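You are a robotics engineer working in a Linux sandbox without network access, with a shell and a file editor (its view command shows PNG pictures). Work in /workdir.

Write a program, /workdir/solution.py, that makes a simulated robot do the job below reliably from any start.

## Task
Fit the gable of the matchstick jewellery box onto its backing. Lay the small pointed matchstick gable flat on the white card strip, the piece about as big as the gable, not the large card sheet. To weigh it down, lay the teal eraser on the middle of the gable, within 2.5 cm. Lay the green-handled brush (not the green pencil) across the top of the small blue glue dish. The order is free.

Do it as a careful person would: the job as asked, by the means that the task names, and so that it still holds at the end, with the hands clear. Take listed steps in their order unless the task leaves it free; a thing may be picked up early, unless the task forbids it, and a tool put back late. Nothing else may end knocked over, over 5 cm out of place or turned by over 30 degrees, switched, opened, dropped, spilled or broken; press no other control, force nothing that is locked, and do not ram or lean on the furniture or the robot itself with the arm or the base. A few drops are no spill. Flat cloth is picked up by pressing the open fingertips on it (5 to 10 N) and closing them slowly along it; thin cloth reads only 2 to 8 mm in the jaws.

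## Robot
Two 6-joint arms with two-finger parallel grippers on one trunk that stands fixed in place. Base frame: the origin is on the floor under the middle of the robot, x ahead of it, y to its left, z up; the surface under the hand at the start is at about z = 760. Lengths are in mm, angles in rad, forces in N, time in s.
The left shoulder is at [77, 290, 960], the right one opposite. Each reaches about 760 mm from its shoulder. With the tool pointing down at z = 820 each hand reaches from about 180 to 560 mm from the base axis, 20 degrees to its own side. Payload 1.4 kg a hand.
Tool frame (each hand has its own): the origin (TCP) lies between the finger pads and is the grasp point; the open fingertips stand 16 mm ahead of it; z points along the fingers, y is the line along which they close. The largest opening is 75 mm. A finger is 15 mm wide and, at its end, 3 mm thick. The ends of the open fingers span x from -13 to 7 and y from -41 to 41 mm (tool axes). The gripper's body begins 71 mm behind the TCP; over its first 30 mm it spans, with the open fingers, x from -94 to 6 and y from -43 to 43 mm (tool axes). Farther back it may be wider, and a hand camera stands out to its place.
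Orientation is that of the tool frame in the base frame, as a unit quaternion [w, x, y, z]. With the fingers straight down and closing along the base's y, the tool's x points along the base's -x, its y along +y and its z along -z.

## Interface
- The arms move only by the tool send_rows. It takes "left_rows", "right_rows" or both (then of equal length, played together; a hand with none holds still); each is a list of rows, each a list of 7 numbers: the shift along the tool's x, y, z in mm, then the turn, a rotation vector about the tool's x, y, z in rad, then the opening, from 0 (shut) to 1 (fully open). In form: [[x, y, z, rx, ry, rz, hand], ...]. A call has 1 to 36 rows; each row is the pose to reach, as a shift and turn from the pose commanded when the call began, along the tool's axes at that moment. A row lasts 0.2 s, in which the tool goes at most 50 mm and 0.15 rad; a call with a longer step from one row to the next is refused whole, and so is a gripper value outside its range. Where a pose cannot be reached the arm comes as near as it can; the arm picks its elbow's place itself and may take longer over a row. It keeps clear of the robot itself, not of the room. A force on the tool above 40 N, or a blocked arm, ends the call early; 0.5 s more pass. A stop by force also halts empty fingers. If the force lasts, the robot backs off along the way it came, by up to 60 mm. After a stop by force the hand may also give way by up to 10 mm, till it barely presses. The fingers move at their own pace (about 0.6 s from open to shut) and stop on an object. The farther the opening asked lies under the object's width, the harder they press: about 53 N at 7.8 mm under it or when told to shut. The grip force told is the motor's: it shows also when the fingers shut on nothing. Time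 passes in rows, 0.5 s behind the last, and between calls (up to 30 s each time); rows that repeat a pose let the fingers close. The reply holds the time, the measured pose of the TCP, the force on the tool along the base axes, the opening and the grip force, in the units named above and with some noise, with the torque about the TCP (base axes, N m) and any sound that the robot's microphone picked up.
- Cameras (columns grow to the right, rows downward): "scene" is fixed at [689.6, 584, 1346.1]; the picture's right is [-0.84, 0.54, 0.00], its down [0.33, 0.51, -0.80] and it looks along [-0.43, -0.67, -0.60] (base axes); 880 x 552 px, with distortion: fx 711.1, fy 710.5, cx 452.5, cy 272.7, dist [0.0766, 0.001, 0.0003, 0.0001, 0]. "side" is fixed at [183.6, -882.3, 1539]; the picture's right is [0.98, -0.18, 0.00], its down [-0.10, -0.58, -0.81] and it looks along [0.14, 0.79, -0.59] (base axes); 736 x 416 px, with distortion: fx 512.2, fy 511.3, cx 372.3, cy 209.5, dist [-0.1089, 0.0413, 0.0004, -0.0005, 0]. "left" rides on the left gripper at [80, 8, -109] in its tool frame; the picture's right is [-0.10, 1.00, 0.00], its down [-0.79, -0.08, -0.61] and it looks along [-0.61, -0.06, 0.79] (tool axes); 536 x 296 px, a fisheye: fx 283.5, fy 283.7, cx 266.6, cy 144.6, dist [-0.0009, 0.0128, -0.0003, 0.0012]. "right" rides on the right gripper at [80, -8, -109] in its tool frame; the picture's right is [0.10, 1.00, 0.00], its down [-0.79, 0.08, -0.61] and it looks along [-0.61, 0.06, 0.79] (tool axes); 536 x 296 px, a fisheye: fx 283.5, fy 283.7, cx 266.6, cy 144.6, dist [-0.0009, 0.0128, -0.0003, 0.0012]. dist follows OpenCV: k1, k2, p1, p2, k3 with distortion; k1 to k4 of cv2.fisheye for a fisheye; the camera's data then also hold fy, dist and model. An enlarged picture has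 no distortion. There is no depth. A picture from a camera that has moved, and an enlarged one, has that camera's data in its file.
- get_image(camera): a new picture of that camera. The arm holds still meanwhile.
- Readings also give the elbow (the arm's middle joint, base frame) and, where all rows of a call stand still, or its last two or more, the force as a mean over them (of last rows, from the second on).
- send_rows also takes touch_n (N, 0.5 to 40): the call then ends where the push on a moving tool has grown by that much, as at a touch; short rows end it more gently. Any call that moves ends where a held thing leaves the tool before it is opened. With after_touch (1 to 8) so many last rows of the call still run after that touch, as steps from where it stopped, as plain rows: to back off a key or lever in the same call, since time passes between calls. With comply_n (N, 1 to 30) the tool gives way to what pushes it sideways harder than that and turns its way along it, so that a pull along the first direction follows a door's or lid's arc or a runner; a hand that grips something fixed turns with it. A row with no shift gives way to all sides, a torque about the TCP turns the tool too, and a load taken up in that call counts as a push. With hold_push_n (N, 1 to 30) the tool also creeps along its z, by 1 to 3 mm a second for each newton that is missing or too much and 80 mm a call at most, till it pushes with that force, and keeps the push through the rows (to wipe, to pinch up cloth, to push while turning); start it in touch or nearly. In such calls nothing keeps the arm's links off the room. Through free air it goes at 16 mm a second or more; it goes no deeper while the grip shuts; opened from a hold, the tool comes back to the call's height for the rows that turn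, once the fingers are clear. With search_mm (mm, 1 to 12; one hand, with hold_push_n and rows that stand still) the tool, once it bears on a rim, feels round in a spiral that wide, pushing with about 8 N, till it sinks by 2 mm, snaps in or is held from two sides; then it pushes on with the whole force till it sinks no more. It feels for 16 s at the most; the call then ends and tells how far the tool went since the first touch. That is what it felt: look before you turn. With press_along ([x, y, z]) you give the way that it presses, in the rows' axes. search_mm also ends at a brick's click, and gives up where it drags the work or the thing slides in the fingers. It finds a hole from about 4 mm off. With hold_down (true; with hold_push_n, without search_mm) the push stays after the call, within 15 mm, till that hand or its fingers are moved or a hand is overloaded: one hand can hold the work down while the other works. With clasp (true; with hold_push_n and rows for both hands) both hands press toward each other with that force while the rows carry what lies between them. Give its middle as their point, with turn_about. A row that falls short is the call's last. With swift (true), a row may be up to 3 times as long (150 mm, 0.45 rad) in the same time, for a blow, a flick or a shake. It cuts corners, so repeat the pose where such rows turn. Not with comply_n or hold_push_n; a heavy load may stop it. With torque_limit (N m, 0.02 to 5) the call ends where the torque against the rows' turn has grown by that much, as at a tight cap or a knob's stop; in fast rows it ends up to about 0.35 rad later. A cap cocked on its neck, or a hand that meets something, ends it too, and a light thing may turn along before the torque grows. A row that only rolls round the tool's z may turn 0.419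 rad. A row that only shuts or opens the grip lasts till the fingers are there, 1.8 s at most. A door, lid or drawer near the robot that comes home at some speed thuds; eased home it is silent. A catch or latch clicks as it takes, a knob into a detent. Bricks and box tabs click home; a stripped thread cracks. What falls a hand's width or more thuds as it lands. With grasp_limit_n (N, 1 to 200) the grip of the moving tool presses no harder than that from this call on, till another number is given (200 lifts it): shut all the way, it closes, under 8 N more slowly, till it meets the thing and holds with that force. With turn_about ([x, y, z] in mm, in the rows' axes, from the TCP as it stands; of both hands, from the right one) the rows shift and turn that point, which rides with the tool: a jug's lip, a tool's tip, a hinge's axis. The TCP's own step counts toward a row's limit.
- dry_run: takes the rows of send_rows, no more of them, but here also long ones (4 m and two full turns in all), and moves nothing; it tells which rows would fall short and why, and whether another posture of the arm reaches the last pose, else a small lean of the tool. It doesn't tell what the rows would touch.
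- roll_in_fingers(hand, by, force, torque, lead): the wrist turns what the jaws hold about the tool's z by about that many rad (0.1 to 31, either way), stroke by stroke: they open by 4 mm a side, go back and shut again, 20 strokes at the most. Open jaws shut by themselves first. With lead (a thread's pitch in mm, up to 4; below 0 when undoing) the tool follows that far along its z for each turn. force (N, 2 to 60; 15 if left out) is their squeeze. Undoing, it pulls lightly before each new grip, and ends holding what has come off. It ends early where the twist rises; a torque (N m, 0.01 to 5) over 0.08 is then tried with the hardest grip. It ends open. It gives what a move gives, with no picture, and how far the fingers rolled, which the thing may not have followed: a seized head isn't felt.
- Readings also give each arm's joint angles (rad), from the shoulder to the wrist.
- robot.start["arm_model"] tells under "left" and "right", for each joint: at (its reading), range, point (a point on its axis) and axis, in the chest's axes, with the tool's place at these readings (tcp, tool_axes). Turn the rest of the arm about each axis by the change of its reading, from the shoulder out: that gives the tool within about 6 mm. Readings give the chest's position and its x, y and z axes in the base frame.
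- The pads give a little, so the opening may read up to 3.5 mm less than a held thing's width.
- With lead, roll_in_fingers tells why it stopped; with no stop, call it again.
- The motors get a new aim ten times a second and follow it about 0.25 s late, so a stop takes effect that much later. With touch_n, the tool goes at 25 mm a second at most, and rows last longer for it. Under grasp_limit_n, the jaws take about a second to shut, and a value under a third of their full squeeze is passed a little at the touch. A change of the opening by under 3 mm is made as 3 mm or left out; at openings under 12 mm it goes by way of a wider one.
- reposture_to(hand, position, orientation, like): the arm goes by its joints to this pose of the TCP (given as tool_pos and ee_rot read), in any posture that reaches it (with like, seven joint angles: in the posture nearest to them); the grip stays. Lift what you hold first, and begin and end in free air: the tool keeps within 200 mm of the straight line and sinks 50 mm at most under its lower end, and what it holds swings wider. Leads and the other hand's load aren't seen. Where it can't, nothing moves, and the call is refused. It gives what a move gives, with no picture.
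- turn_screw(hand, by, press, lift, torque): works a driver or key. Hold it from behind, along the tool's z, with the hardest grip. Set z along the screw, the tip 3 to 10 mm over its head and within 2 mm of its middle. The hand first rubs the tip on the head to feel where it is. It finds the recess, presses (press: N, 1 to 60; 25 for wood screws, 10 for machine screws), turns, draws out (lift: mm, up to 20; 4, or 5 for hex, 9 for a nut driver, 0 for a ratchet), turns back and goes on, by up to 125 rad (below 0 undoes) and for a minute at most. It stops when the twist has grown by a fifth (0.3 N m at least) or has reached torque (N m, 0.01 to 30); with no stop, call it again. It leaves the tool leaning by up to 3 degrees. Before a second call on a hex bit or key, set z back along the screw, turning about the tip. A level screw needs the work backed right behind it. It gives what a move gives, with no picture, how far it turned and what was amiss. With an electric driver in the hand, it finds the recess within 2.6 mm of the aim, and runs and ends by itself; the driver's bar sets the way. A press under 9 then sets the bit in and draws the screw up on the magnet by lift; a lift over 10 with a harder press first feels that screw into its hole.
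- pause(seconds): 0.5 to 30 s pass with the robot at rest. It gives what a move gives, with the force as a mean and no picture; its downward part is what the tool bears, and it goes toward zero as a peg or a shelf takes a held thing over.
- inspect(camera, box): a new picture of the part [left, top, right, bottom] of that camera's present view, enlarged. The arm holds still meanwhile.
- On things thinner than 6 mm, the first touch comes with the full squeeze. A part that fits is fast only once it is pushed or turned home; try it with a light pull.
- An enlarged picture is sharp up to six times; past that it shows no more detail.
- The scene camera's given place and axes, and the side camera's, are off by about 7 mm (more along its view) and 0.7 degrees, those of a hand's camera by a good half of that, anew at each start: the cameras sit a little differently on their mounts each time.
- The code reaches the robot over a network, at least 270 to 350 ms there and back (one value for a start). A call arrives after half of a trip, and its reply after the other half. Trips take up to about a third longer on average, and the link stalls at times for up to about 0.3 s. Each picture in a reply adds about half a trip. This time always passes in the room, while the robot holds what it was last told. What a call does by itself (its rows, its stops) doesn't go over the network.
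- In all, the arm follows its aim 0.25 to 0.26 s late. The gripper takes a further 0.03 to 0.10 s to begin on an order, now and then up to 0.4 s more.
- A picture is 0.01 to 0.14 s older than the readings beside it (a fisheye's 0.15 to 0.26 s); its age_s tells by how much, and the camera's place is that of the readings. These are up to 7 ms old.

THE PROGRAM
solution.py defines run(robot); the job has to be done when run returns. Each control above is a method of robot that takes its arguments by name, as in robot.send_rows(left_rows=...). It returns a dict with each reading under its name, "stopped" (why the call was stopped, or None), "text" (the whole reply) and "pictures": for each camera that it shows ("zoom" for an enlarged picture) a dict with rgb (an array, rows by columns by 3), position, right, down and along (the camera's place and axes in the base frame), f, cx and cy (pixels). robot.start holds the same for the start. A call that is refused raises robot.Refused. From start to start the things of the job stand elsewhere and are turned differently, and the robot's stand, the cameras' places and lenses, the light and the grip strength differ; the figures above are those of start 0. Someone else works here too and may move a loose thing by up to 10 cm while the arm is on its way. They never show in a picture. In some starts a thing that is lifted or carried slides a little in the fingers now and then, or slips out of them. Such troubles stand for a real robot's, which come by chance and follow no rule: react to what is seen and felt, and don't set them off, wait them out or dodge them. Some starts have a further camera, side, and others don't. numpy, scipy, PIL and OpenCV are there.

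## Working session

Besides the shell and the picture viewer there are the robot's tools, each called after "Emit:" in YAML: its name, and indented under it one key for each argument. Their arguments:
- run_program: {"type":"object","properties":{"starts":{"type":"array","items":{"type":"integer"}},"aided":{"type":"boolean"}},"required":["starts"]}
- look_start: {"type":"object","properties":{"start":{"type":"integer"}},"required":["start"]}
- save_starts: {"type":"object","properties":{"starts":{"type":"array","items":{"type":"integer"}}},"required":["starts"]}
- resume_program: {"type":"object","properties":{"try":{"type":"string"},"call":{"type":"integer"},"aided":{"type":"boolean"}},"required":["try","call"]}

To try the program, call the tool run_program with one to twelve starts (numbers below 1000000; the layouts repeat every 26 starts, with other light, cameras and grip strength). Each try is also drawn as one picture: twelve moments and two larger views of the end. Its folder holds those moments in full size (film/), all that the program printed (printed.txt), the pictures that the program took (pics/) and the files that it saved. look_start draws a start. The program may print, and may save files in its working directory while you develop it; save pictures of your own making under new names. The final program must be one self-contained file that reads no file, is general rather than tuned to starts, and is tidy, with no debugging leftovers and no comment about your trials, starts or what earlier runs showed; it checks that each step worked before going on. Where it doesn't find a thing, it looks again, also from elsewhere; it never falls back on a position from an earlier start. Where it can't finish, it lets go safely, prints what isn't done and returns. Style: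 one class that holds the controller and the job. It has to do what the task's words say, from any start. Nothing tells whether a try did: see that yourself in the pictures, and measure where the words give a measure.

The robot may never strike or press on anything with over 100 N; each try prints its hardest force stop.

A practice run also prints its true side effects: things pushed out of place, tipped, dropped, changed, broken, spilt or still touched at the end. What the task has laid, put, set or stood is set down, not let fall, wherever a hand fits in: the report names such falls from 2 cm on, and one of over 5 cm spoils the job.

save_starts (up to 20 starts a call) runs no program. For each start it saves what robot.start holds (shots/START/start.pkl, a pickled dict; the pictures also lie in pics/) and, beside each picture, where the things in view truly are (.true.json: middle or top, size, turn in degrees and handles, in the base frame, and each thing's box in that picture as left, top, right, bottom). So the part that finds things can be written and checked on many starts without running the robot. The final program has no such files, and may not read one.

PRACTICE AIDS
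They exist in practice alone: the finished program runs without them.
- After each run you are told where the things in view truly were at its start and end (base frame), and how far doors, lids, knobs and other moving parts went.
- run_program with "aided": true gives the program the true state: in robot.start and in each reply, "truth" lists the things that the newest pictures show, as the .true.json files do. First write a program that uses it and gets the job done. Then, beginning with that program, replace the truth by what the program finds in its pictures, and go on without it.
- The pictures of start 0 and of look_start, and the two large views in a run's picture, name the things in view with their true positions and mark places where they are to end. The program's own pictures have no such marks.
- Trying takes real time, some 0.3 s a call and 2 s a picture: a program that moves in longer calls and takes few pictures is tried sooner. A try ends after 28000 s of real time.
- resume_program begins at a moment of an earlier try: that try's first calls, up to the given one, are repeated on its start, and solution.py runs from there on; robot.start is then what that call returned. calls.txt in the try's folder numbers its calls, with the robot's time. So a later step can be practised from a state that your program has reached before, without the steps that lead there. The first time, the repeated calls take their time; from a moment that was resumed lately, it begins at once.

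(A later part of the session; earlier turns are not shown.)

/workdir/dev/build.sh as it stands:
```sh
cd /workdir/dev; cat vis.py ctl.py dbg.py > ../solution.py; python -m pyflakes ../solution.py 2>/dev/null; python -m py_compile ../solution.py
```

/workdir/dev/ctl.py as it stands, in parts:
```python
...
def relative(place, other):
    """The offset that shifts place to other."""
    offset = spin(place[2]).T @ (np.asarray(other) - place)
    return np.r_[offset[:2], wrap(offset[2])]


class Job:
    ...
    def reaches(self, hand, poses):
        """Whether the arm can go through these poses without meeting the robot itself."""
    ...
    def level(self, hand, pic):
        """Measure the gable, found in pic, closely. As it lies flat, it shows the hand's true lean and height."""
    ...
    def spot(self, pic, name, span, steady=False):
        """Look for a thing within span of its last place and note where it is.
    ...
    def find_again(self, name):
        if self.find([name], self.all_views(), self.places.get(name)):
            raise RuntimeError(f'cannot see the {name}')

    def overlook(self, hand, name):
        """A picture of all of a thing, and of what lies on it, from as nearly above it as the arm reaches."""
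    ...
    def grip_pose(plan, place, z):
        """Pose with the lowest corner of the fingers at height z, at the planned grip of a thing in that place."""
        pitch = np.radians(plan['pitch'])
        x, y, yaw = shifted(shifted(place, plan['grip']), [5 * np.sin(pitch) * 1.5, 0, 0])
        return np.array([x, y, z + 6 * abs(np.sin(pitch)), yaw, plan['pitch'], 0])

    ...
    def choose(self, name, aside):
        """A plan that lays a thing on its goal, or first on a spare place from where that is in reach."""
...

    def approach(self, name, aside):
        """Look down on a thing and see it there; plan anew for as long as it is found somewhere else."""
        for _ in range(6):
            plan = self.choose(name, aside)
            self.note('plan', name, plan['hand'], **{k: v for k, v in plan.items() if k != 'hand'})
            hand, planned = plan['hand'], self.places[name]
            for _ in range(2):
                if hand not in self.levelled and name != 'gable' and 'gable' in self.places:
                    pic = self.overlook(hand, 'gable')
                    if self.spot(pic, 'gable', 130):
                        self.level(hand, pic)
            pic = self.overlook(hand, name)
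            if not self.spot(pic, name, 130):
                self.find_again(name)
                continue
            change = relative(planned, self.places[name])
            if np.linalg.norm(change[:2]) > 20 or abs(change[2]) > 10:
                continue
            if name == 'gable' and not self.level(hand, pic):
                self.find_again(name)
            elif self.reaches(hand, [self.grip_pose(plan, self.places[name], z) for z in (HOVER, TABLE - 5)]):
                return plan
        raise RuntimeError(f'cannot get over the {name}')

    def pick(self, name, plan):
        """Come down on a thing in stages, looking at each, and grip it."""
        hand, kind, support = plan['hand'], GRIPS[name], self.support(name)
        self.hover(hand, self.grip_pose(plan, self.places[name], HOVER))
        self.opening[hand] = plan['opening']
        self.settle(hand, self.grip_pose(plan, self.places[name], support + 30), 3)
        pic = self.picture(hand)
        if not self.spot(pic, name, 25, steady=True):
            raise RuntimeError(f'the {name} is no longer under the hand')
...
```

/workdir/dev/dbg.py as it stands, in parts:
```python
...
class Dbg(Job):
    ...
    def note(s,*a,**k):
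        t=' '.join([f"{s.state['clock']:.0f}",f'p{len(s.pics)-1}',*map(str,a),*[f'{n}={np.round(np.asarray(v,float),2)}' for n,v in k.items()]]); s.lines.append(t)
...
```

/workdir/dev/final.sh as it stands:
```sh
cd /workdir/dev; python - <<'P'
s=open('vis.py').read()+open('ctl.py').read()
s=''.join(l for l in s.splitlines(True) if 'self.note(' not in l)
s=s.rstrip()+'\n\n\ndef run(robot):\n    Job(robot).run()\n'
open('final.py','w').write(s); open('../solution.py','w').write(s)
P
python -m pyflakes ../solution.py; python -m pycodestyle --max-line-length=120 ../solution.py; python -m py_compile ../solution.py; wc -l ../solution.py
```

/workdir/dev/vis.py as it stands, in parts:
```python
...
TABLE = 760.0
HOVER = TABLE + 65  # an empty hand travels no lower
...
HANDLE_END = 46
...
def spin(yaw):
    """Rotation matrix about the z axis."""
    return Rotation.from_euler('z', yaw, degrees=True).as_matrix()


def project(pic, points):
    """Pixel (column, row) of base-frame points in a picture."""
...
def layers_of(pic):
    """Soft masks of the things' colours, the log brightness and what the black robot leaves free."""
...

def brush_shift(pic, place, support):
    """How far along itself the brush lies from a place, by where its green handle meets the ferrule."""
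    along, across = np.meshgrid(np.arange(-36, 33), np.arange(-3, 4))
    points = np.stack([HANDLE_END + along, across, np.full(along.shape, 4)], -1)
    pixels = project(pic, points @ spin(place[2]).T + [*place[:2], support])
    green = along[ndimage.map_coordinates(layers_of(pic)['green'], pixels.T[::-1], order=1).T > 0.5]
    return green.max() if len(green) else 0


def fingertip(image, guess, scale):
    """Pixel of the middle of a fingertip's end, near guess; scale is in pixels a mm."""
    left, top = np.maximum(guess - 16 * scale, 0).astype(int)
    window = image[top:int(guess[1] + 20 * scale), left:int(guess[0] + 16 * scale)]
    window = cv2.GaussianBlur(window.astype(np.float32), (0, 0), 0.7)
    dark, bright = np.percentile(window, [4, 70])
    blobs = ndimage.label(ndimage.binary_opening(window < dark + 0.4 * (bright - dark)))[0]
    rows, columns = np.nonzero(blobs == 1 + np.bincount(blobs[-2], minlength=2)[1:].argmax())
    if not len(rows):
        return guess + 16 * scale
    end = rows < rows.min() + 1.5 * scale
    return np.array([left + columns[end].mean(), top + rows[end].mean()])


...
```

```bash
cd /workdir/dev; sed -n 282,455p ctl.py; ls -d ../*/ ; ls ../runs 2>/dev/null | tail; cat pv.py
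```

```text
    def clearance(self, points, names):
        """Least distance from points to these things, seen from above."""
        shapes = [outline(name, self.places[name]).astype(np.float32) for name in names if name in self.places]
        return min((-cv2.pointPolygonTest(shape, (float(x), float(y)), True)
                    for shape in shapes for x, y in points), default=1e3)

    def gap(self, name, other):
        """The gap between two things, seen from above; negative where they overlap."""
        return self.clearance(outline(name, self.places[name]), [other])

    def support(self, name):
        """The height of what a thing lies on."""
        under = GOES_ON.get(name)
        if under and self.clearance([self.places[name][:2]], [under]) < 0:
            return self.top(under)
        leaning = name == 'brush' and self.gap('brush', 'dish') < -8
        return TABLE + (LEANING_BRUSH if leaning else 0)

    def top(self, name):
        return self.support(name) + HEIGHT[name]

    def goals(self, name):
        """Places where a thing would lie right, each with a cost, and the height it would lie at."""
        under = GOES_ON[name]
        place, top = self.places[under], self.top(under)
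        if name == 'brush':
            goals = [np.r_[place[:2], yaw] for yaw in range(0, 360, 15)]
            gaps = [self.clearance(outline(name, goal), ['card', 'gable', 'eraser']) for goal in goals]
            return [(0.4 * max(0, 90 - gap), goal, top) for goal, gap in zip(goals, gaps)]
        if name == 'eraser':
            return [(0.4 * abs(wrap(turn - 90, 180)), shifted(place, [0, 0, turn]), top)
                    for turn in range(0, 360, 30)]
        goals = [(abs(along), shifted(shifted(place, [along, 0, turn]), [-2.5, 0, 0]))
                 for along in (0, 3, -3, 6, -6) for turn in (90, -90)]
        return [(cost + 4 * max(0, 7 - self.clearance(outline(name, goal), ['eraser'])), goal, top)
                for cost, goal in goals]

    def spare_places(self, name):
        """Free places on the table in the reach of both arms."""
        others = [other for other in SHAPES if other != name]
        places = [np.array(place, float)
                  for place in product((350, 400), range(-120, 241, 60), range(0, 360, 45))]
        return [(0.1 * abs(place[1] + 20), place, TABLE) for place in places
                if 310 < outline(name, place)[:, 0].min() and outline(name, place)[:, 0].max() < 480
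                and self.clearance(outline(name, place), others) > 30]

    @staticmethod
    def grip_pose(plan, place, z):
        """Pose with the lowest corner of the fingers at height z, at the planned grip of a thing in that place."""
        pitch = np.radians(plan['pitch'])
        x, y, yaw = shifted(shifted(place, plan['grip']), [5 * np.sin(pitch) * 1.5, 0, 0])
        return np.array([x, y, z + 6 * abs(np.sin(pitch)), yaw, plan['pitch'], 0])

    def least_margin(self, hand, poses):
        least = 1.0
        for pose in poses:
            least = min(least, self.margin(hand, pose))
            if least < 0.03:
                break
        return least

    def delivery_margin(self, plan, start, goal, top):
        """Least joint margin in carrying a thing from start to goal and setting it down there."""
        hand = plan['hand']
        begin, end = (self.unwound(hand, self.grip_pose(plan, place, top + 20)) for place in (start, goal))
        return self.least_margin(hand, [self.viewpoint(end), np.r_[end[:2], top + 45, end[3:]],
                                        *np.linspace(begin, end, 5)[1:-1]])

    @staticmethod
    def viewpoint(pose):
        """A little ahead of a pose: from there the camera sees past a held thing onto its goal."""
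        return np.r_[shifted(pose[[0, 1, 3]], [VIEW_AHEAD, 0, 0])[:2], pose[2:]]

    @staticmethod
    def footprint(plan, place):
        """Points under the open fingers at the planned grip of a thing in that place."""
        return [shifted(shifted(place, plan['grip']), [x, side * (plan['opening'] / 2 + 2), 0])[:2]
                for x in (-6, 0, 12) for side in (1, -1)]

    def grips(self, name, start):
        """The ways to grip a thing, the best first."""
        kind = GRIPS[name]
        others = [other for other in SHAPES if other not in (name, 'card') and HEIGHT[other] > kind['above']]
        on_dish = name == 'brush' and self.gap('brush', 'dish') < -8
        plans = []
        for hand, (at, opening, cost), flip, pitch in product(
                HANDS, BRUSH_ENDS if on_dish else kind['at'], (0, 180), PITCHES):
            plan = dict(hand=hand, grip=np.add(at, [0.0, 0.0, flip]), opening=opening, pitch=pitch)
            fingers = self.footprint(plan, start)
            room = self.clearance(fingers, ['dish'])
            cost += abs(pitch) * kind['lean'] + 8 * max(0, 5 - self.clearance(fingers, others)) + max(0, 30 - room)
            if room > 7:
                plans.append(dict(plan, cost=cost))
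        return sorted(plans, key=lambda plan: plan['cost'])

    def plan(self, name, start, goals):
        """The best hand, grip, lean and goal for moving a thing, or None if no arm reaches."""
        best = dict(cost=np.inf)
        for plan in self.grips(name, start):
            if plan['cost'] >= best['cost']:
                break
            hand, found = plan['hand'], best
            low, high = (self.unwound(hand, self.grip_pose(plan, start, z)) for z in (TABLE - 8, HOVER))
            pick_margin = self.least_margin(hand, [high, low])
            for goal_cost, goal, top in sorted(goals, key=lambda goal: goal[0]):
                turn = self.unwound(hand, self.grip_pose(plan, goal, top))[3] - low[3]
                cost = plan['cost'] + goal_cost + 0.03 * abs(turn)
                if pick_margin < 0.03 or cost >= found['cost']:
                    continue
                margin = min(pick_margin + 0.05, self.delivery_margin(plan, start, goal, top))
                cost += 120 * max(0, 0.25 - margin)
                if margin > 0.03 and cost < found['cost']:
                    found = dict(plan, goal=goal, top=top, cost=cost)
            if found is not best and self.reaches(hand, [high, low, self.grip_pose(plan, found['goal'], found['top'])]):
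                best = found
        return best if 'goal' in best else None

    def choose(self, name, aside):
        """A plan that lays a thing on its goal, or first on a spare place from where that is in reach."""
        start = self.places[name]
        if aside:
            plan = self.plan(name, start, self.spare_places(name))
        else:
            plan = self.plan(name, start, self.goals(name))
            if plan:
                return dict(plan, final=True)
            spare = self.spare_places(name)
            while plan := self.plan(name, start, spare):
                if self.plan(name, plan['goal'], self.goals(name)):
                    break
                spare = [place for place in spare if place[1] is not plan['goal']]
        if plan is None:
            raise RuntimeError(f'no arm can move the {name} to its place')
        return dict(plan, final=False)

    # Handling

    def hover(self, hand, pose):
        """Bring the empty hand to a pose above the things, with the other one out of the way."""
        self.park(OTHER[hand])
        self.rise(hand)
        self.opening[hand] = OPEN
        self.settle(hand, pose, 5)

    def rise(self, hand):
        pose = self.pose(hand)
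        if pose[2] < HOVER - 15:
            self.settle(hand, np.r_[pose[:2], HOVER, pose[3:]], 12)

    def bear(self, hand, pose, force, depth):
        """Lower the hand to a pose and on, by about depth at most, until it bears with that force.

        Gives how far under the pose that was. The push is taken back, so that opening drags nothing.
        """
        self.move(hand, pose, pace=3, touch_n=15)
        down = self.tool(hand)[1].T @ [0, 0, -1]
        for push in range(5):
            before = self.pose(hand)[2]
            drift = self.tool(hand)[1].T @ [*(self.pose(hand) - pose)[:2], 0]
            self.send(hand, [[*-drift, 0, 0, 0]] * 4, hold_push_n=force, press_along=down.tolist())
            sunk = pose[2] - self.pose(hand)[2]
            self.note('bear', before=before - pose[2], now=(self.pose(hand) - self.unwound(hand, pose))[:4], force=self.state[hand + '_wrist_force'][2])
            if sunk > depth or push and before - self.pose(hand)[2] < 1:
                break
        self.send(hand, [[*-4 * down, 0, 0, 0]] * 2)
        return sunk

    def lift_to(self, hand, pose):
        """Break contact briskly, since lingering on the card drags it, and come back down to a pose."""
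        self.move(hand, pose + [0, 0, 12, 0, 0, 0])
        self.settle(hand, pose, pace=10)

    def fingers(self, hand, opening, **options):
../__pycache__/
../dev/
../pics/
../runs/
../shots/
../start0/
031_start108
031_start109
031_start110
031_start111
032_start105
032_start107
033_start107
033_start112
033_start113
033_start114
import sys,pickle,glob
from common import sheet
d=sorted(glob.glob(f'/workdir/runs/*{sys.argv[1]}'))[-1]; P=pickle.load(open(d+'/pics.pkl','rb')); I=[int(a) for a in sys.argv[2:]]
sheet([P[i]['rgb'] for i in I],3,536,labels=I)
```

```bash
cd /workdir/runs; cut -c1-220 033_start107/notes.txt | head -90
```

```text
8 p3 mount left shift=[-0.2 -1.4  1.4]
15 p7 mount right shift=[-2.5  3.  -4.2]
15 p8 find gable score=0.84 place=[ 294. -112.  231.]
15 p8 find card score=0.94 place=[403. 109.   6.]
15 p8 find eraser score=0.85 place=[402. 211. 271.]
15 p8 find brush score=0.74 place=[ 379. -213.   32.]
15 p8 find dish score=0.81 place=[ 562. -107.   -6.]
15 p8 plan brush right grip=[4. 0. 0.] opening=28.0 pitch=30.0 cost=9.06 goal=[ 562. -107.   30.] top=787.0 final=1.0
21 p9 spot gable 130 score=0.9 by=[-1.7 -9.1 -2. ]
21 p10 level right misfit=0.09 seen=0.99 lean=[-2.2  1.8] z=-0.89
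24 p11 spot brush 130 score=0.76 by=[ 0.9 -4.1 -2. ]
32 p12 spot brush 25 score=0.66 by=[20.2  1.   1. ]
38 p13 spot brush 15 score=0.64 by=[0.8 1.3 1. ]
43 p13 bear before=8.9 now=[ 0.2 -0.3  9.2 -0.5] force=9.0
44 p13 bear before=9.2 now=[ 0.2 -0.3  9.3 -0.5] force=8.9
49 p13 grip opening=6.6 sunk=-9.3 z=12.78
58 p14 held brush shift=-20.0
58 p14 spot dish 25 score=0.78 by=[ -0.6  -4.1 -24. ]
61 p15 held brush shift=2.0
61 p15 spot dish 15 score=0.78 by=[  0.9   0.5 -24. ]
65 p15 bear before=4.82 now=[ 5.2  1.6 -0.  -0.1] force=5.0
66 p15 bear before=-0.01 now=[5.5 2.7 0.3 0.2] force=4.7
68 p15 release sunk=-0.26 at=[5.5 2.6 0.6]
75 p16 spot brush 130 score=0.68 by=[ 2.2 -0.1 -1. ]
75 p16 spot dish 45 score=0.66 by=[  0.   0. -24.]
75 p16 check brush offset=[ -0.8   1.2 107. ]
79 p16 plan gable left grip=[ 5.8  0.9 90. ] opening=64.0 pitch=0.0 cost=9.2 goal=[402.7 111.5 -84. ] top=760.3 final=1.0
84 p17 spot gable 130 score=0.86 by=[31.4 23.3  0. ]
84 p17 plan gable left grip=[ 5.8  0.9 90. ] opening=64.0 pitch=10.0 cost=24.96 goal=[402.7 111.5 -84. ] top=760.3 final=1.0
89 p18 spot gable 130 score=0.73 by=[40.4 60.3  4. ]
94 p18 plan gable right grip=[  0.1  12.1 221. ] opening=75.0 pitch=0.0 cost=41.31 goal=[403.3 106.5  96. ] top=760.3 final=1.0
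98 p19 spot gable 130 score=0.86 by=[-40.5 -29.3  -1. ]
101 p19 plan gable left grip=[ -0.5 -10.6 320. ] opening=75.0 pitch=0.0 cost=31.34 goal=[402.7 111.5 -84. ] top=760.3 final=1.0
107 p20 spot gable 130 score=0.77 by=[37.1 23.9  0. ]
113 p20 plan gable right grip=[  0.1  12.1 221. ] opening=75.0 pitch=0.0 cost=41.28 goal=[403.3 106.5  96. ] top=760.3 final=1.0
116 p21 spot gable 130 score=0.87 by=[-36.5 -24.7  -2. ]
120 p21 plan gable left grip=[ -0.5 -10.6 320. ] opening=75.0 pitch=0.0 cost=30.16 goal=[402.7 111.5 -84. ] top=760.3 final=1.0
127 p22 spot gable 130 score=0.76 by=[35.6 26.   0. ]
127 p22 PRINT gable: cannot get over the gable
133 p23 find gable score=0.83 place=[ 308. -161.  231.]
133 p23 plan gable left grip=[ -0.5 -10.6 320. ] opening=75.0 pitch=0.0 cost=29.02 goal=[402.7 111.5 -84. ] top=760.3 final=1.0
140 p24 spot gable 130 score=0.77 by=[43.7 23.8  1. ]
145 p24 plan gable right grip=[  0.1  12.1 221. ] opening=75.0 pitch=0.0 cost=41.28 goal=[403.3 106.5  96. ] top=760.3 final=1.0
149 p25 spot gable 130 score=0.86 by=[-35.9 -25.5  -2. ]
152 p25 plan gable left grip=[ -0.5 -10.6 320. ] opening=75.0 pitch=0.0 cost=29.67 goal=[402.7 111.5 -84. ] top=760.3 final=1.0
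158 p26 spot gable 130 score=0.77 by=[35.8 27.4  2. ]
164 p26 plan gable right grip=[  0.1  12.1 221. ] opening=75.0 pitch=0.0 cost=41.28 goal=[403.3 106.5  96. ] top=760.3 final=1.0
169 p27 spot gable 130 score=0.86 by=[-36.7 -26.1  -2. ]
172 p27 plan gable left grip=[ -0.5 -10.6 320. ] opening=75.0 pitch=0.0 cost=29.67 goal=[402.7 111.5 -84. ] top=760.3 final=1.0
178 p28 spot gable 130 score=0.77 by=[35.8 27.4  2. ]
184 p28 plan gable right grip=[  0.1  12.1 221. ] opening=75.0 pitch=0.0 cost=41.28 goal=[403.3 106.5  96. ] top=760.3 final=1.0
187 p29 spot gable 130 score=0.87 by=[-36.7 -26.1  -2. ]
187 p29 PRINT gable: cannot get over the gable
190 p30 find gable score=0.83 place=[ 308. -161.  231.]
190 p30 plan gable left grip=[ -0.5 -10.6 320. ] opening=75.0 pitch=0.0 cost=29.02 goal=[402.7 111.5 -84. ] top=760.3 final=1.0
198 p31 spot gable 130 score=0.77 by=[43.7 23.8  1. ]
204 p31 plan gable right grip=[  0.1  12.1 221. ] opening=75.0 pitch=0.0 cost=41.28 goal=[403.3 106.5  96. ] top=760.3 final=1.0
208 p32 spot gable 130 score=0.87 by=[-35.9 -25.5  -2. ]
211 p32 plan gable left grip=[ -0.5 -10.6 320. ] opening=75.0 pitch=0.0 cost=29.67 goal=[402.7 111.5 -84. ] top=760.3 final=1.0
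217 p33 spot gable 130 score=0.77 by=[35.  26.8  2. ]
223 p33 plan gable right grip=[  0.1  12.1 221. ] opening=75.0 pitch=0.0 cost=41.28 goal=[403.3 106.5  96. ] top=760.3 final=1.0
226 p34 spot gable 130 score=0.87 by=[-35.9 -25.5  -2. ]
230 p34 plan gable left grip=[ -0.5 -10.6 320. ] opening=75.0 pitch=0.0 cost=29.67 goal=[402.7 111.5 -84. ] top=760.3 final=1.0
237 p35 spot gable 130 score=0.77 by=[35.8 27.4  2. ]
243 p35 plan gable right grip=[  0.1  12.1 221. ] opening=75.0 pitch=0.0 cost=41.28 goal=[403.3 106.5  96. ] top=760.3 final=1.0
247 p36 spot gable 130 score=0.86 by=[-36.7 -26.1  -2. ]
247 p36 PRINT gable: cannot get over the gable
250 p37 find gable score=0.83 place=[ 308. -161.  231.]
250 p37 plan gable left grip=[ -0.5 -10.6 320. ] opening=75.0 pitch=0.0 cost=29.02 goal=[402.7 111.5 -84. ] top=760.3 final=1.0
258 p38 spot gable 130 score=0.77 by=[44.5 24.5  1. ]
264 p38 plan gable right grip=[  0.1  12.1 221. ] opening=75.0 pitch=0.0 cost=41.28 goal=[403.3 106.5  96. ] top=760.3 final=1.0
268 p39 spot gable 130 score=0.87 by=[-36.7 -26.1  -2. ]
271 p39 plan gable left grip=[ -0.5 -10.6 320. ] opening=75.0 pitch=0.0 cost=29.67 goal=[402.7 111.5 -84. ] top=760.3 final=1.0
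278 p40 spot gable 130 score=0.77 by=[35.8 27.4  2. ]
284 p40 plan gable right grip=[  0.1  12.1 221. ] opening=75.0 pitch=0.0 cost=41.28 goal=[403.3 106.5  96. ] top=760.3 final=1.0
287 p41 spot gable 130 score=0.87 by=[-37.3 -25.3  -2. ]
290 p41 plan gable left grip=[ -0.5 -10.6 320. ] opening=75.0 pitch=0.0 cost=29.89 goal=[402.7 111.5 -84. ] top=760.3 final=1.0
297 p42 spot gable 130 score=0.77 by=[36.4 26.6  2. ]
303 p42 plan gable right grip=[  0.1  12.1 221. ] opening=75.0 pitch=0.0 cost=41.28 goal=[403.3 106.5  96. ] top=760.3 final=1.0
308 p43 spot gable 130 score=0.86 by=[-36.7 -26.1  -2. ]
308 p43 PRINT gable: cannot get over the gable
311 p44 find gable score=0.83 place=[ 308. -161.  231.]
311 p44 plan gable left grip=[ -0.5 -10.6 320. ] opening=75.0 pitch=0.0 cost=29.02 goal=[402.7 111.5 -84. ] top=760.3 final=1.0
317 p45 spot gable 130 score=0.77 by=[44.5 24.5  1. ]
324 p45 plan gable right grip=[  0.1  12.1 221. ] opening=75.0 pitch=0.0 cost=41.28 goal=[403.3 106.5  96. ] top=760.3 final=1.0
328 p46 spot gable 130 score=0.86 by=[-36.7 -26.1  -2. ]
332 p46 plan gable left grip=[ -0.5 -10.6 320. ] opening=75.0 pitch=0.0 cost=29.67 goal=[402.7 111.5 -84. ] top=760.3 final=1.0
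338 p47 spot gable 130 score=0.77 by=[36.4 26.6  2. ]
345 p47 plan gable right grip=[  0.1  12.1 221. ] opening=75.0 pitch=0.0 cost=41.28 goal=[403.3 106.5  96. ] top=760.3 final=1.0
349 p48 spot gable 130 score=0.86 by=[-37.3 -25.3  -2. ]
```

```bash
cd /workdir/runs; cut -c1-220 033_start112/notes.txt | head -50; ls 033_start112 033_start112/film
```

```text
8 p3 mount left shift=[-2.3 -1.8  1.6]
16 p7 mount right shift=[-0.7  5.4  1.4]
16 p8 find gable score=0.84 place=[312. -92.  93.]
16 p8 find card score=0.94 place=[415.  47.   6.]
16 p8 find eraser score=0.66 place=[475. 184. 271.]
16 p8 find brush score=0.69 place=[ 364. -209.  346.]
16 p8 find dish score=0.82 place=[ 633. -258.   -6.]
16 p8 plan brush right grip=[4. 0. 0.] opening=28.0 pitch=30.0 cost=18.41 goal=[ 633. -258.    0.] top=787.0 final=1.0
23 p9 spot gable 130 score=0.9 by=[-6.4 12.3  1. ]
23 p10 level right misfit=0.09 seen=1.0 lean=[ 3.5 -0.6] z=0.69
28 p11 spot brush 130 score=0.76 by=[-9.  -5.3  0. ]
34 p12 spot brush 25 score=0.24 by=[ -6.9 -25.9 -17. ]
34 p12 PRINT brush: the brush is no longer under the hand
41 p13 find brush score=0.69 place=[ 346. -267.  351.]
41 p13 plan brush right grip=[4. 0. 0.] opening=28.0 pitch=30.0 cost=26.51 goal=[ 633. -258.    0.] top=787.0 final=1.0
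45 p14 spot brush 130 score=0.77 by=[-9.6 -3.5  0. ]
51 p15 spot brush 25 score=0.68 by=[-6.2  1.  -2. ]
53 p16 spot brush 15 score=0.68 by=[-0.5 -0.1  0. ]
58 p16 bear before=0.09 now=[-0.6  0.3 -4.4  0.1] force=11.0
60 p16 bear before=-4.41 now=[-0.6 -0.  -4.4  0.1] force=9.1
64 p16 grip opening=6.7 sunk=4.41 z=-1.48
80 p17 held brush shift=18.0
80 p17 spot dish 25 score=0.83 by=[-13.6   0.1 -24. ]
83 p18 held brush shift=3.0
83 p18 spot dish 25 score=0.83 by=[  0.   0. -24.]
91 p19 held brush shift=-1.0
91 p19 spot dish 15 score=0.8 by=[  1.6  -3.  -24. ]
95 p19 bear before=3.83 now=[ 2.1  0.2 -1.3  0.2] force=3.0
97 p19 bear before=-1.29 now=[ 3.4  0.  -2.3  0.1] force=4.5
99 p19 bear before=-2.31 now=[ 4.1  0.5 -2.5  0.2] force=6.0
100 p19 release sunk=2.48 at=[ 4.1  0.7 -2.3]
107 p20 spot brush 130 score=0.72 by=[-12.  -1.   5.]
107 p20 spot dish 45 score=0.76 by=[ -0.6  -2.9 -24. ]
107 p20 check brush offset=[ -0.4  -7.8 107. ]
110 p20 plan gable left grip=[  5.8   0.9 270. ] opening=64.0 pitch=0.0 cost=0.08 goal=[415.3  44.5  96. ] top=760.3 final=1.0
116 p21 spot gable 130 score=0.91 by=[-1.4 11.1  2.7]
116 p22 level left misfit=0.12 seen=1.0 lean=[ 1.3 -1.7] z=3.52
125 p23 spot gable 25 score=0.91 by=[-1.6 -1.4  0. ]
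125 p24 level left misfit=0.11 seen=1.0 lean=[ 1.1 -0.3] z=1.1
128 p25 spot gable 15 score=0.9 by=[-0.9  1.6  1. ]
132 p25 bear before=-0.24 now=[-0.2  0.6 -0.5 -0.5] force=5.5
134 p25 bear before=-0.54 now=[-0.2  0.6 -0.6 -0.4] force=6.8
138 p25 grip opening=49.7 sunk=0.64 z=-0.83
146 p26 held gable score=0.9 by=[-0.5  0.6  0. ]
146 p26 spot card 25 score=0.83 by=[-18.7   3.5   2. ]
149 p27 held gable score=0.9 by=[0. 0. 0.]
149 p27 spot card 25 score=0.85 by=[ 1.8 -1.3  0. ]
159 p28 held gable score=0.91 by=[0. 0. 0.]
159 p28 spot card 15 score=0.74 by=[0.2 1.5 2. ]
163 p28 bear before=7.19 now=[-0.2 -0.2 -2.6  0. ] force=2.7
033_start112:
calls.txt
film
film.png
moves.txt
notes.txt
pics
pics.pkl
printed.txt
solution.py

033_start112/film:
00_0s.png
01_17s.png
02_34s.png
03_53s.png
04_73s.png
05_91s.png
06_110s.png
07_130s.png
08_154s.png
09_193s.png
10_228s.png
11_267s.png
```

```bash
cd /workdir/dev; cp ctl.py ctl_v5.py; cp vis.py vis_v5.py; python - <<'P'
s=open('ctl.py').read()
old=s[s.index("    def approach(self, name, aside):"):s.index("    def pick(self, name, plan):")]
new='''    def approach(self, name, aside):
        """Look down on a thing and see it there; plan anew where it is found somewhere else.

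        The hands never quite agree on a place, so in the end any plan that is in reach will do.
        """
        for attempt in range(6):
            plan = self.choose(name, aside)
            self.note('plan', name, plan['hand'], **{k: v for k, v in plan.items() if k != 'hand'})
            hand, planned = plan['hand'], self.places[name]
            for _ in range(2):
                if hand not in self.levelled and name != 'gable' and 'gable' in self.places:
                    pic = self.overlook(hand, 'gable')
                    if self.spot(pic, 'gable', 130):
                        self.level(hand, pic)
            pic = self.overlook(hand, name)
            if not self.spot(pic, name, 130) or name == 'gable' and not self.level(hand, pic):
                self.find_again(name)
                continue
            change = relative(planned, self.places[name])
            if attempt < 3 and (np.linalg.norm(change[:2]) > 20 or abs(change[2]) > 10):
                continue
            if self.reaches(hand, [self.grip_pose(plan, self.places[name], z) for z in (HOVER, TABLE - 5)]):
                return plan
        raise RuntimeError(f'cannot get over the {name}')

'''
s=s.replace(old,new); open('ctl.py','w').write(s)
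v=open('vis.py').read()
old=v[v.index("def brush_shift("):v.index("def fingertip(")]
new='''def brush_shift(pic, place, support):
    """How far along itself the brush lies from a place, by where the ridge of its green handle ends."""
    along, across = np.meshgrid(np.arange(-36, 33), np.arange(-2, 3))
    points = np.stack([HANDLE_END + along, across, np.full(along.shape, 7)], -1)
    pixels = project(pic, points @ spin(place[2]).T + [*place[:2], support])
    green = along[ndimage.map_coordinates(layers_of(pic)['green'], pixels.T[::-1], order=1).T > 0.5]
    return green.max() if len(green) else 0


'''
open('vis.py','w').write(v.replace(old,new))
P
sh build.sh; python pv.py 033_start107 17 18 20
```

```text
(no output)
```

Emit:
run_program:
  starts: [107,112]

```text
start 107: the program ran to its end; ended at 334 s after 234 calls; force stops 0; side effects: none; picture: runs/034_start107/film.png
truly, at the start (base frame, mm): matchstick gable middle [286.0, -121.0, 762.0], turned -142.0 degrees; card strip middle [400.0, 100.0, 760.0], its own corners [[364.0, 114.0, 760.0], [368.0, 77.0, 760.0], [436.0, 85.0, 760.0], [432.0, 122.0, 760.0]], 100% lying open; eraser middle [399.0, 202.0, 766.0], turned -90.0 degrees; glue brush middle [376.0, -223.0, 764.0], turned 32.0 degrees; glue dish middle [561.0, -116.0, 773.0], turned 22.0 degrees; long matchstick panel middle [588.0, 62.0, 763.0], turned -90.0 degrees; match middle [516.0, 301.0, 761.0], turned -66.0 degrees; match middle [530.0, 290.0, 761.0], turned -71.0 degrees; match middle [526.0, 306.0, 764.0], turned 33.0 degrees; match middle [556.0, 274.0, 761.0], turned -43.0 degrees; match middle [536.0, 318.0, 761.0], turned 113.0 degrees; match middle [536.0, 323.0, 764.0], turned 7.0 degrees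; match middle [521.0, 336.0, 761.0], turned -92.0 degrees; match middle [574.0, 290.0, 761.0], turned 106.0 degrees; match middle [587.0, 274.0, 761.0], turned -114.0 degrees; match middle [578.0, 297.0, 764.0], turned 84.0 degrees
truly, at the end (base frame, mm): matchstick gable middle [396.0, 98.0, 762.0], turned -96.0 degrees; card strip middle [401.0, 100.0, 760.0], its own corners [[365.0, 114.0, 760.0], [370.0, 77.0, 760.0], [437.0, 86.0, 760.0], [432.0, 123.0, 760.0]], 100% lying open; eraser middle [400.0, 99.0, 769.0], turned -172.0 degrees; glue brush middle [564.0, -114.0, 790.0], turned 30.0 degrees; glue dish middle [562.0, -115.0, 773.0], turned 22.0 degrees; match middle [516.0, 301.0, 761.0], turned -66.0 degrees; match middle [516.0, 376.0, 761.0], turned -88.0 degrees; match middle [521.0, 336.0, 761.0], turned -92.0 degrees; match middle [526.0, 306.0, 764.0], turned 33.0 degrees; match middle [533.0, 351.0, 761.0], turned -79.0 degrees; match middle [530.0, 290.0, 761.0], turned -71.0 degrees; match middle [536.0, 323.0, 764.0], turned 7.0 degrees; match middle [536.0, 318.0, 761.0], turned 113.0 degrees; match middle [536.0, 365.0, 764.0], turned 65.0 degrees; match middle [535.0, 374.0, 764.0], turned 64.0 degrees; match middle [544.0, 377.0, 761.0], turned 94.0 degrees
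eraser: the eraser is not in the fingers

start 112: the program ran to its end; ended at 247 s after 172 calls; force stops 0; side effects: none; picture: runs/034_start112/film.png
truly, at the start (base frame, mm): matchstick gable middle [299.0, -88.0, 762.0], turned 81.0 degrees; card strip middle [400.0, 50.0, 760.0], its own corners [[364.0, 64.0, 760.0], [368.0, 27.0, 760.0], [436.0, 35.0, 760.0], [432.0, 72.0, 760.0]], 100% lying open; eraser middle [459.0, 188.0, 766.0], turned -90.0 degrees; glue brush middle [350.0, -208.0, 764.0], turned -14.0 degrees; glue dish middle [619.0, -259.0, 773.0], turned -45.0 degrees; match middle [516.0, 251.0, 761.0], turned -66.0 degrees; match middle [530.0, 240.0, 761.0], turned -71.0 degrees; long matchstick panel middle [588.0, 12.0, 763.0], turned -90.0 degrees; match middle [526.0, 256.0, 764.0], turned 33.0 degrees; match middle [556.0, 224.0, 761.0], turned -43.0 degrees; match middle [536.0, 268.0, 761.0], turned 113.0 degrees; match middle [521.0, 286.0, 761.0], turned -92.0 degrees; match middle [536.0, 273.0, 764.0], turned 7.0 degrees; match middle [574.0, 240.0, 761.0], turned 106.0 degrees; match middle [587.0, 224.0, 761.0], turned -114.0 degrees; match middle [578.0, 247.0, 764.0], turned 84.0 degrees
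truly, at the end (base frame, mm): matchstick gable middle [405.0, 48.0, 762.0], turned 84.0 degrees; card strip middle [400.0, 50.0, 760.0], its own corners [[364.0, 64.0, 760.0], [368.0, 27.0, 760.0], [436.0, 36.0, 760.0], [431.0, 73.0, 760.0]], 100% lying open; eraser middle [402.0, 45.0, 769.0], turned -175.0 degrees; glue brush middle [616.0, -258.0, 790.0], turned 1.0 degrees; glue dish middle [619.0, -259.0, 773.0], turned -45.0 degrees; match middle [516.0, 326.0, 761.0], turned -88.0 degrees; match middle [521.0, 286.0, 761.0], turned -92.0 degrees; match middle [535.0, 324.0, 764.0], turned 64.0 degrees; match middle [516.0, 251.0, 761.0], turned -66.0 degrees; match middle [536.0, 315.0, 764.0], turned 65.0 degrees; match middle [533.0, 301.0, 761.0], turned -79.0 degrees; match middle [526.0, 256.0, 764.0], turned 33.0 degrees; match middle [536.0, 273.0, 764.0], turned 7.0 degrees; match middle [544.0, 327.0, 761.0], turned 94.0 degrees; match middle [536.0, 268.0, 761.0], turned 113.0 degrees; matchbox middle [545.0, 395.0, 767.0], turned 8.0 degrees
```

```bash
cd /workdir/runs; cut -c1-200 034_start107/notes.txt | grep -v ' bear ' | sed -n 8,80p; grep held 034_start112/notes.txt; grep -E 'SOUND|STOP|SHORT' 034*/notes.txt
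```

```text
15 p8 plan brush right grip=[4. 0. 0.] opening=28.0 pitch=30.0 cost=9.06 goal=[ 562. -107.   30.] top=787.0 final=1.0
22 p9 spot gable 130 score=0.9 by=[-1.7 -9.1 -2. ]
22 p10 level right misfit=0.09 seen=0.99 lean=[-2.1  1.7] z=-0.82
26 p11 spot brush 130 score=0.76 by=[ 0.9 -4.1 -2. ]
32 p12 spot brush 25 score=0.68 by=[21.6  1.4  1. ]
38 p13 spot brush 15 score=0.64 by=[-2.7  0.4  0. ]
49 p13 grip opening=6.6 sunk=-9.02 z=12.53
57 p14 held brush shift=-25.0
57 p14 spot dish 25 score=0.78 by=[ -0.6  -4.1 -24. ]
61 p15 held brush shift=-2.0
61 p15 spot dish 15 score=0.78 by=[  0.9  -0.6 -24. ]
68 p15 release sunk=0.13 at=[3.9 0.9 0.2]
76 p16 spot brush 130 score=0.7 by=[ 8.4 -1.4 -1. ]
76 p16 spot dish 45 score=0.69 by=[ -0.3   2.1 -24. ]
76 p16 check brush offset=[ -1.2   6.4 107. ]
80 p16 plan gable left grip=[ 5.8  0.9 90. ] opening=64.0 pitch=0.0 cost=8.76 goal=[402.7 111.5 -84. ] top=760.3 final=1.0
85 p17 spot gable 130 score=0.87 by=[32.8 23.2 -1.1]
85 p18 level left misfit=0.09 seen=1.0 lean=[2.3 3.3] z=5.08
85 p18 plan gable left grip=[ 5.8  0.9 90. ] opening=64.0 pitch=0.0 cost=18.49 goal=[402.7 111.5 -84. ] top=760.3 final=1.0
89 p19 spot gable 130 score=0.9 by=[1.5 1.3 0.5]
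89 p20 level left misfit=0.08 seen=1.0 lean=[-0.2 -0.1] z=1.87
98 p21 spot gable 25 score=0.91 by=[-1.9  2.3  0. ]
98 p22 level left misfit=0.09 seen=0.99 lean=[0.2 0. ] z=0.17
108 p23 spot gable 15 score=0.91 by=[0. 0. 1.]
110 p23 STOP stopped in row 4 (left hand): the force on the tool changed by as much as was asked; the commanded pose now li
119 p23 grip opening=49.5 sunk=0.82 z=-0.92
130 p24 held gable score=0.9 by=[-0.3 -3.   0. ]
130 p24 spot card 25 score=0.83 by=[ -6.4 -17.4   2. ]
133 p25 held gable score=0.89 by=[0. 0. 0.]
133 p25 spot card 25 score=0.83 by=[-1.8 -1.8  0. ]
140 p26 held gable score=0.9 by=[0. 0. 0.]
140 p26 spot card 15 score=0.53 by=[-0.6 -0.9 -3. ]
148 p27 held gable score=0.9 by=[0. 0. 0.]
148 p27 spot card 25 score=0.78 by=[ 1.6  0.3 -2. ]
154 p28 held gable score=0.9 by=[0. 0. 0.]
154 p28 spot card 15 score=0.54 by=[-3.1 -1.2 -1. ]
160 p29 held gable score=0.9 by=[0. 0. 0.]
160 p29 spot card 25 score=0.81 by=[0.1 0.5 0. ]
172 p30 held gable score=0.91 by=[0. 0. 0.]
172 p30 spot card 15 score=0.52 by=[-1.6 -0.8 -1. ]
181 p30 release sunk=5.1 at=[-0.3  0.2 -0.6]
189 p31 spot gable 45 score=0.87 by=[ 4.2 -3.5  0. ]
189 p31 spot card 45 score=0.78 by=[-1.8 -2.8  0. ]
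189 p31 check gable offset=[ -1.6   1.2 -90. ]
189 p31 plan eraser left grip=[  0.   0. 180.] opening=42.0 pitch=0.0 cost=2.55 goal=[395.2  88.  186. ] top=763.5 final=1.0
193 p32 spot eraser 130 score=0.86 by=[13.9 -4.2 -1. ]
202 p33 spot eraser 25 score=0.83 by=[-1.5  2.   0. ]
206 p34 spot eraser 15 score=0.84 by=[-1.5 -0.   0. ]
227 p34 grip opening=21.6 sunk=-0.62 z=3.6
232 p34 STOP stopped in row 6 (left hand): the held thing left the tool; the commanded pose is now the measured one
232 p34 PRINT eraser: the eraser is not in the fingers
239 p35 find eraser score=0.86 place=[416. 199. 262.]
239 p35 plan eraser left grip=[  0.   0. 180.] opening=42.0 pitch=0.0 cost=2.28 goal=[395.2  88.  186. ] top=763.5 final=1.0
244 p36 spot eraser 130 score=0.86 by=[16.7 -3.7 -2. ]
253 p37 spot eraser 25 score=0.82 by=[-5.2  3.6  1. ]
261 p38 spot eraser 15 score=0.82 by=[ 1.5  0.2 -1. ]
280 p38 grip opening=21.3 sunk=1.51 z=4.09
291 p39 held eraser score=0.77 by=[ 3.  -0.3 -3. ]
291 p39 spot gable 25 score=0.78 by=[-1.3  1.6  0. ]
297 p40 held eraser score=0.79 by=[ 1.  -0.1  1. ]
297 p40 spot gable 15 score=0.62 by=[-1.5 -0.3  0. ]
304 p40 release sunk=-2.1 at=[-0.1 -0.2  7. ]
311 p41 spot eraser 45 score=0.85 by=[-1.2  3.1  0. ]
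311 p41 spot gable 45 score=0.67 by=[ 2.8 -1.8 -1. ]
311 p41 check eraser offset=[  1.8   3.4 -89. ]
318 p42 spot brush 130 score=0.68 by=[0.1 2.2 1. ]
318 p42 spot dish 45 score=0.7 by=[ -1.8  -1.2 -24. ]
318 p42 check brush offset=[ -4.3   5.7 132. ]
327 p43 spot eraser 45 score=0.81 by=[ 2.  -0.2  2. ]
327 p43 spot gable 45 score=0.66 by=[-0.  -0.5  0. ]
327 p43 spot card 45 score=0.32 by=[-14.9  44.3   0. ]
327 p43 spot card 130 score=0.3 by=[-30.7 -43.  149. ]
327 p44 find card score=0.46 place=[ 474. -122.   26.]
60 p14 held brush shift=6.0
63 p15 held brush shift=1.0
71 p16 held brush shift=0.0
135 p23 held gable score=0.91 by=[-1.2  3.1  0. ]
138 p24 held gable score=0.91 by=[0. 0. 0.]
144 p25 held gable score=0.91 by=[0. 0. 0.]
206 p31 held eraser score=0.67 by=[-1.5  0.2  2. ]
212 p32 held eraser score=0.68 by=[-0.1 -1.  -1. ]
034_start107/notes.txt:110 p23 STOP stopped in row 4 (left hand): the force on the tool changed by as much as was asked; the commanded pose now li
034_start107/notes.txt:232 p34 STOP stopped in row 6 (left hand): the held thing left the tool; the commanded pose is now the measured one
```

View /workdir/runs/034_start107/film.png

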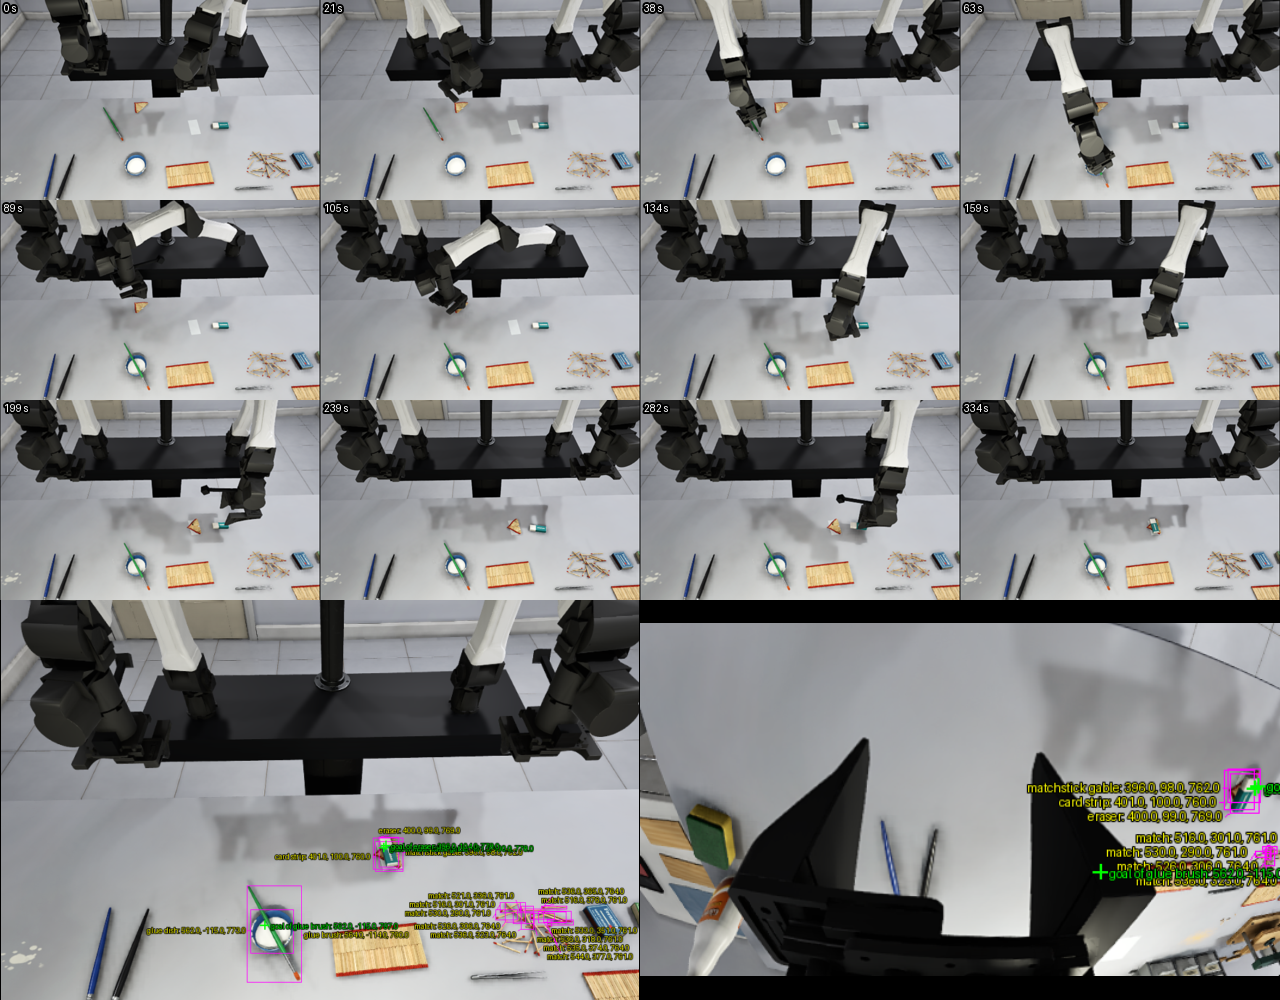

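```bash
cd /workdir/dev; sh final.sh 2>&1 | tail -3; awk 'length>120' ../solution.py; grep -n -i -E 'note\(|pickle|open\(|truth|debug' ../solution.py; md5sum ../solution.py
```

```text
python3.13: No module named pyflakes
python3.13: No module named pycodestyle
1022 ../solution.py
c913214544261f814b0771e46314df83  ../solution.py
```

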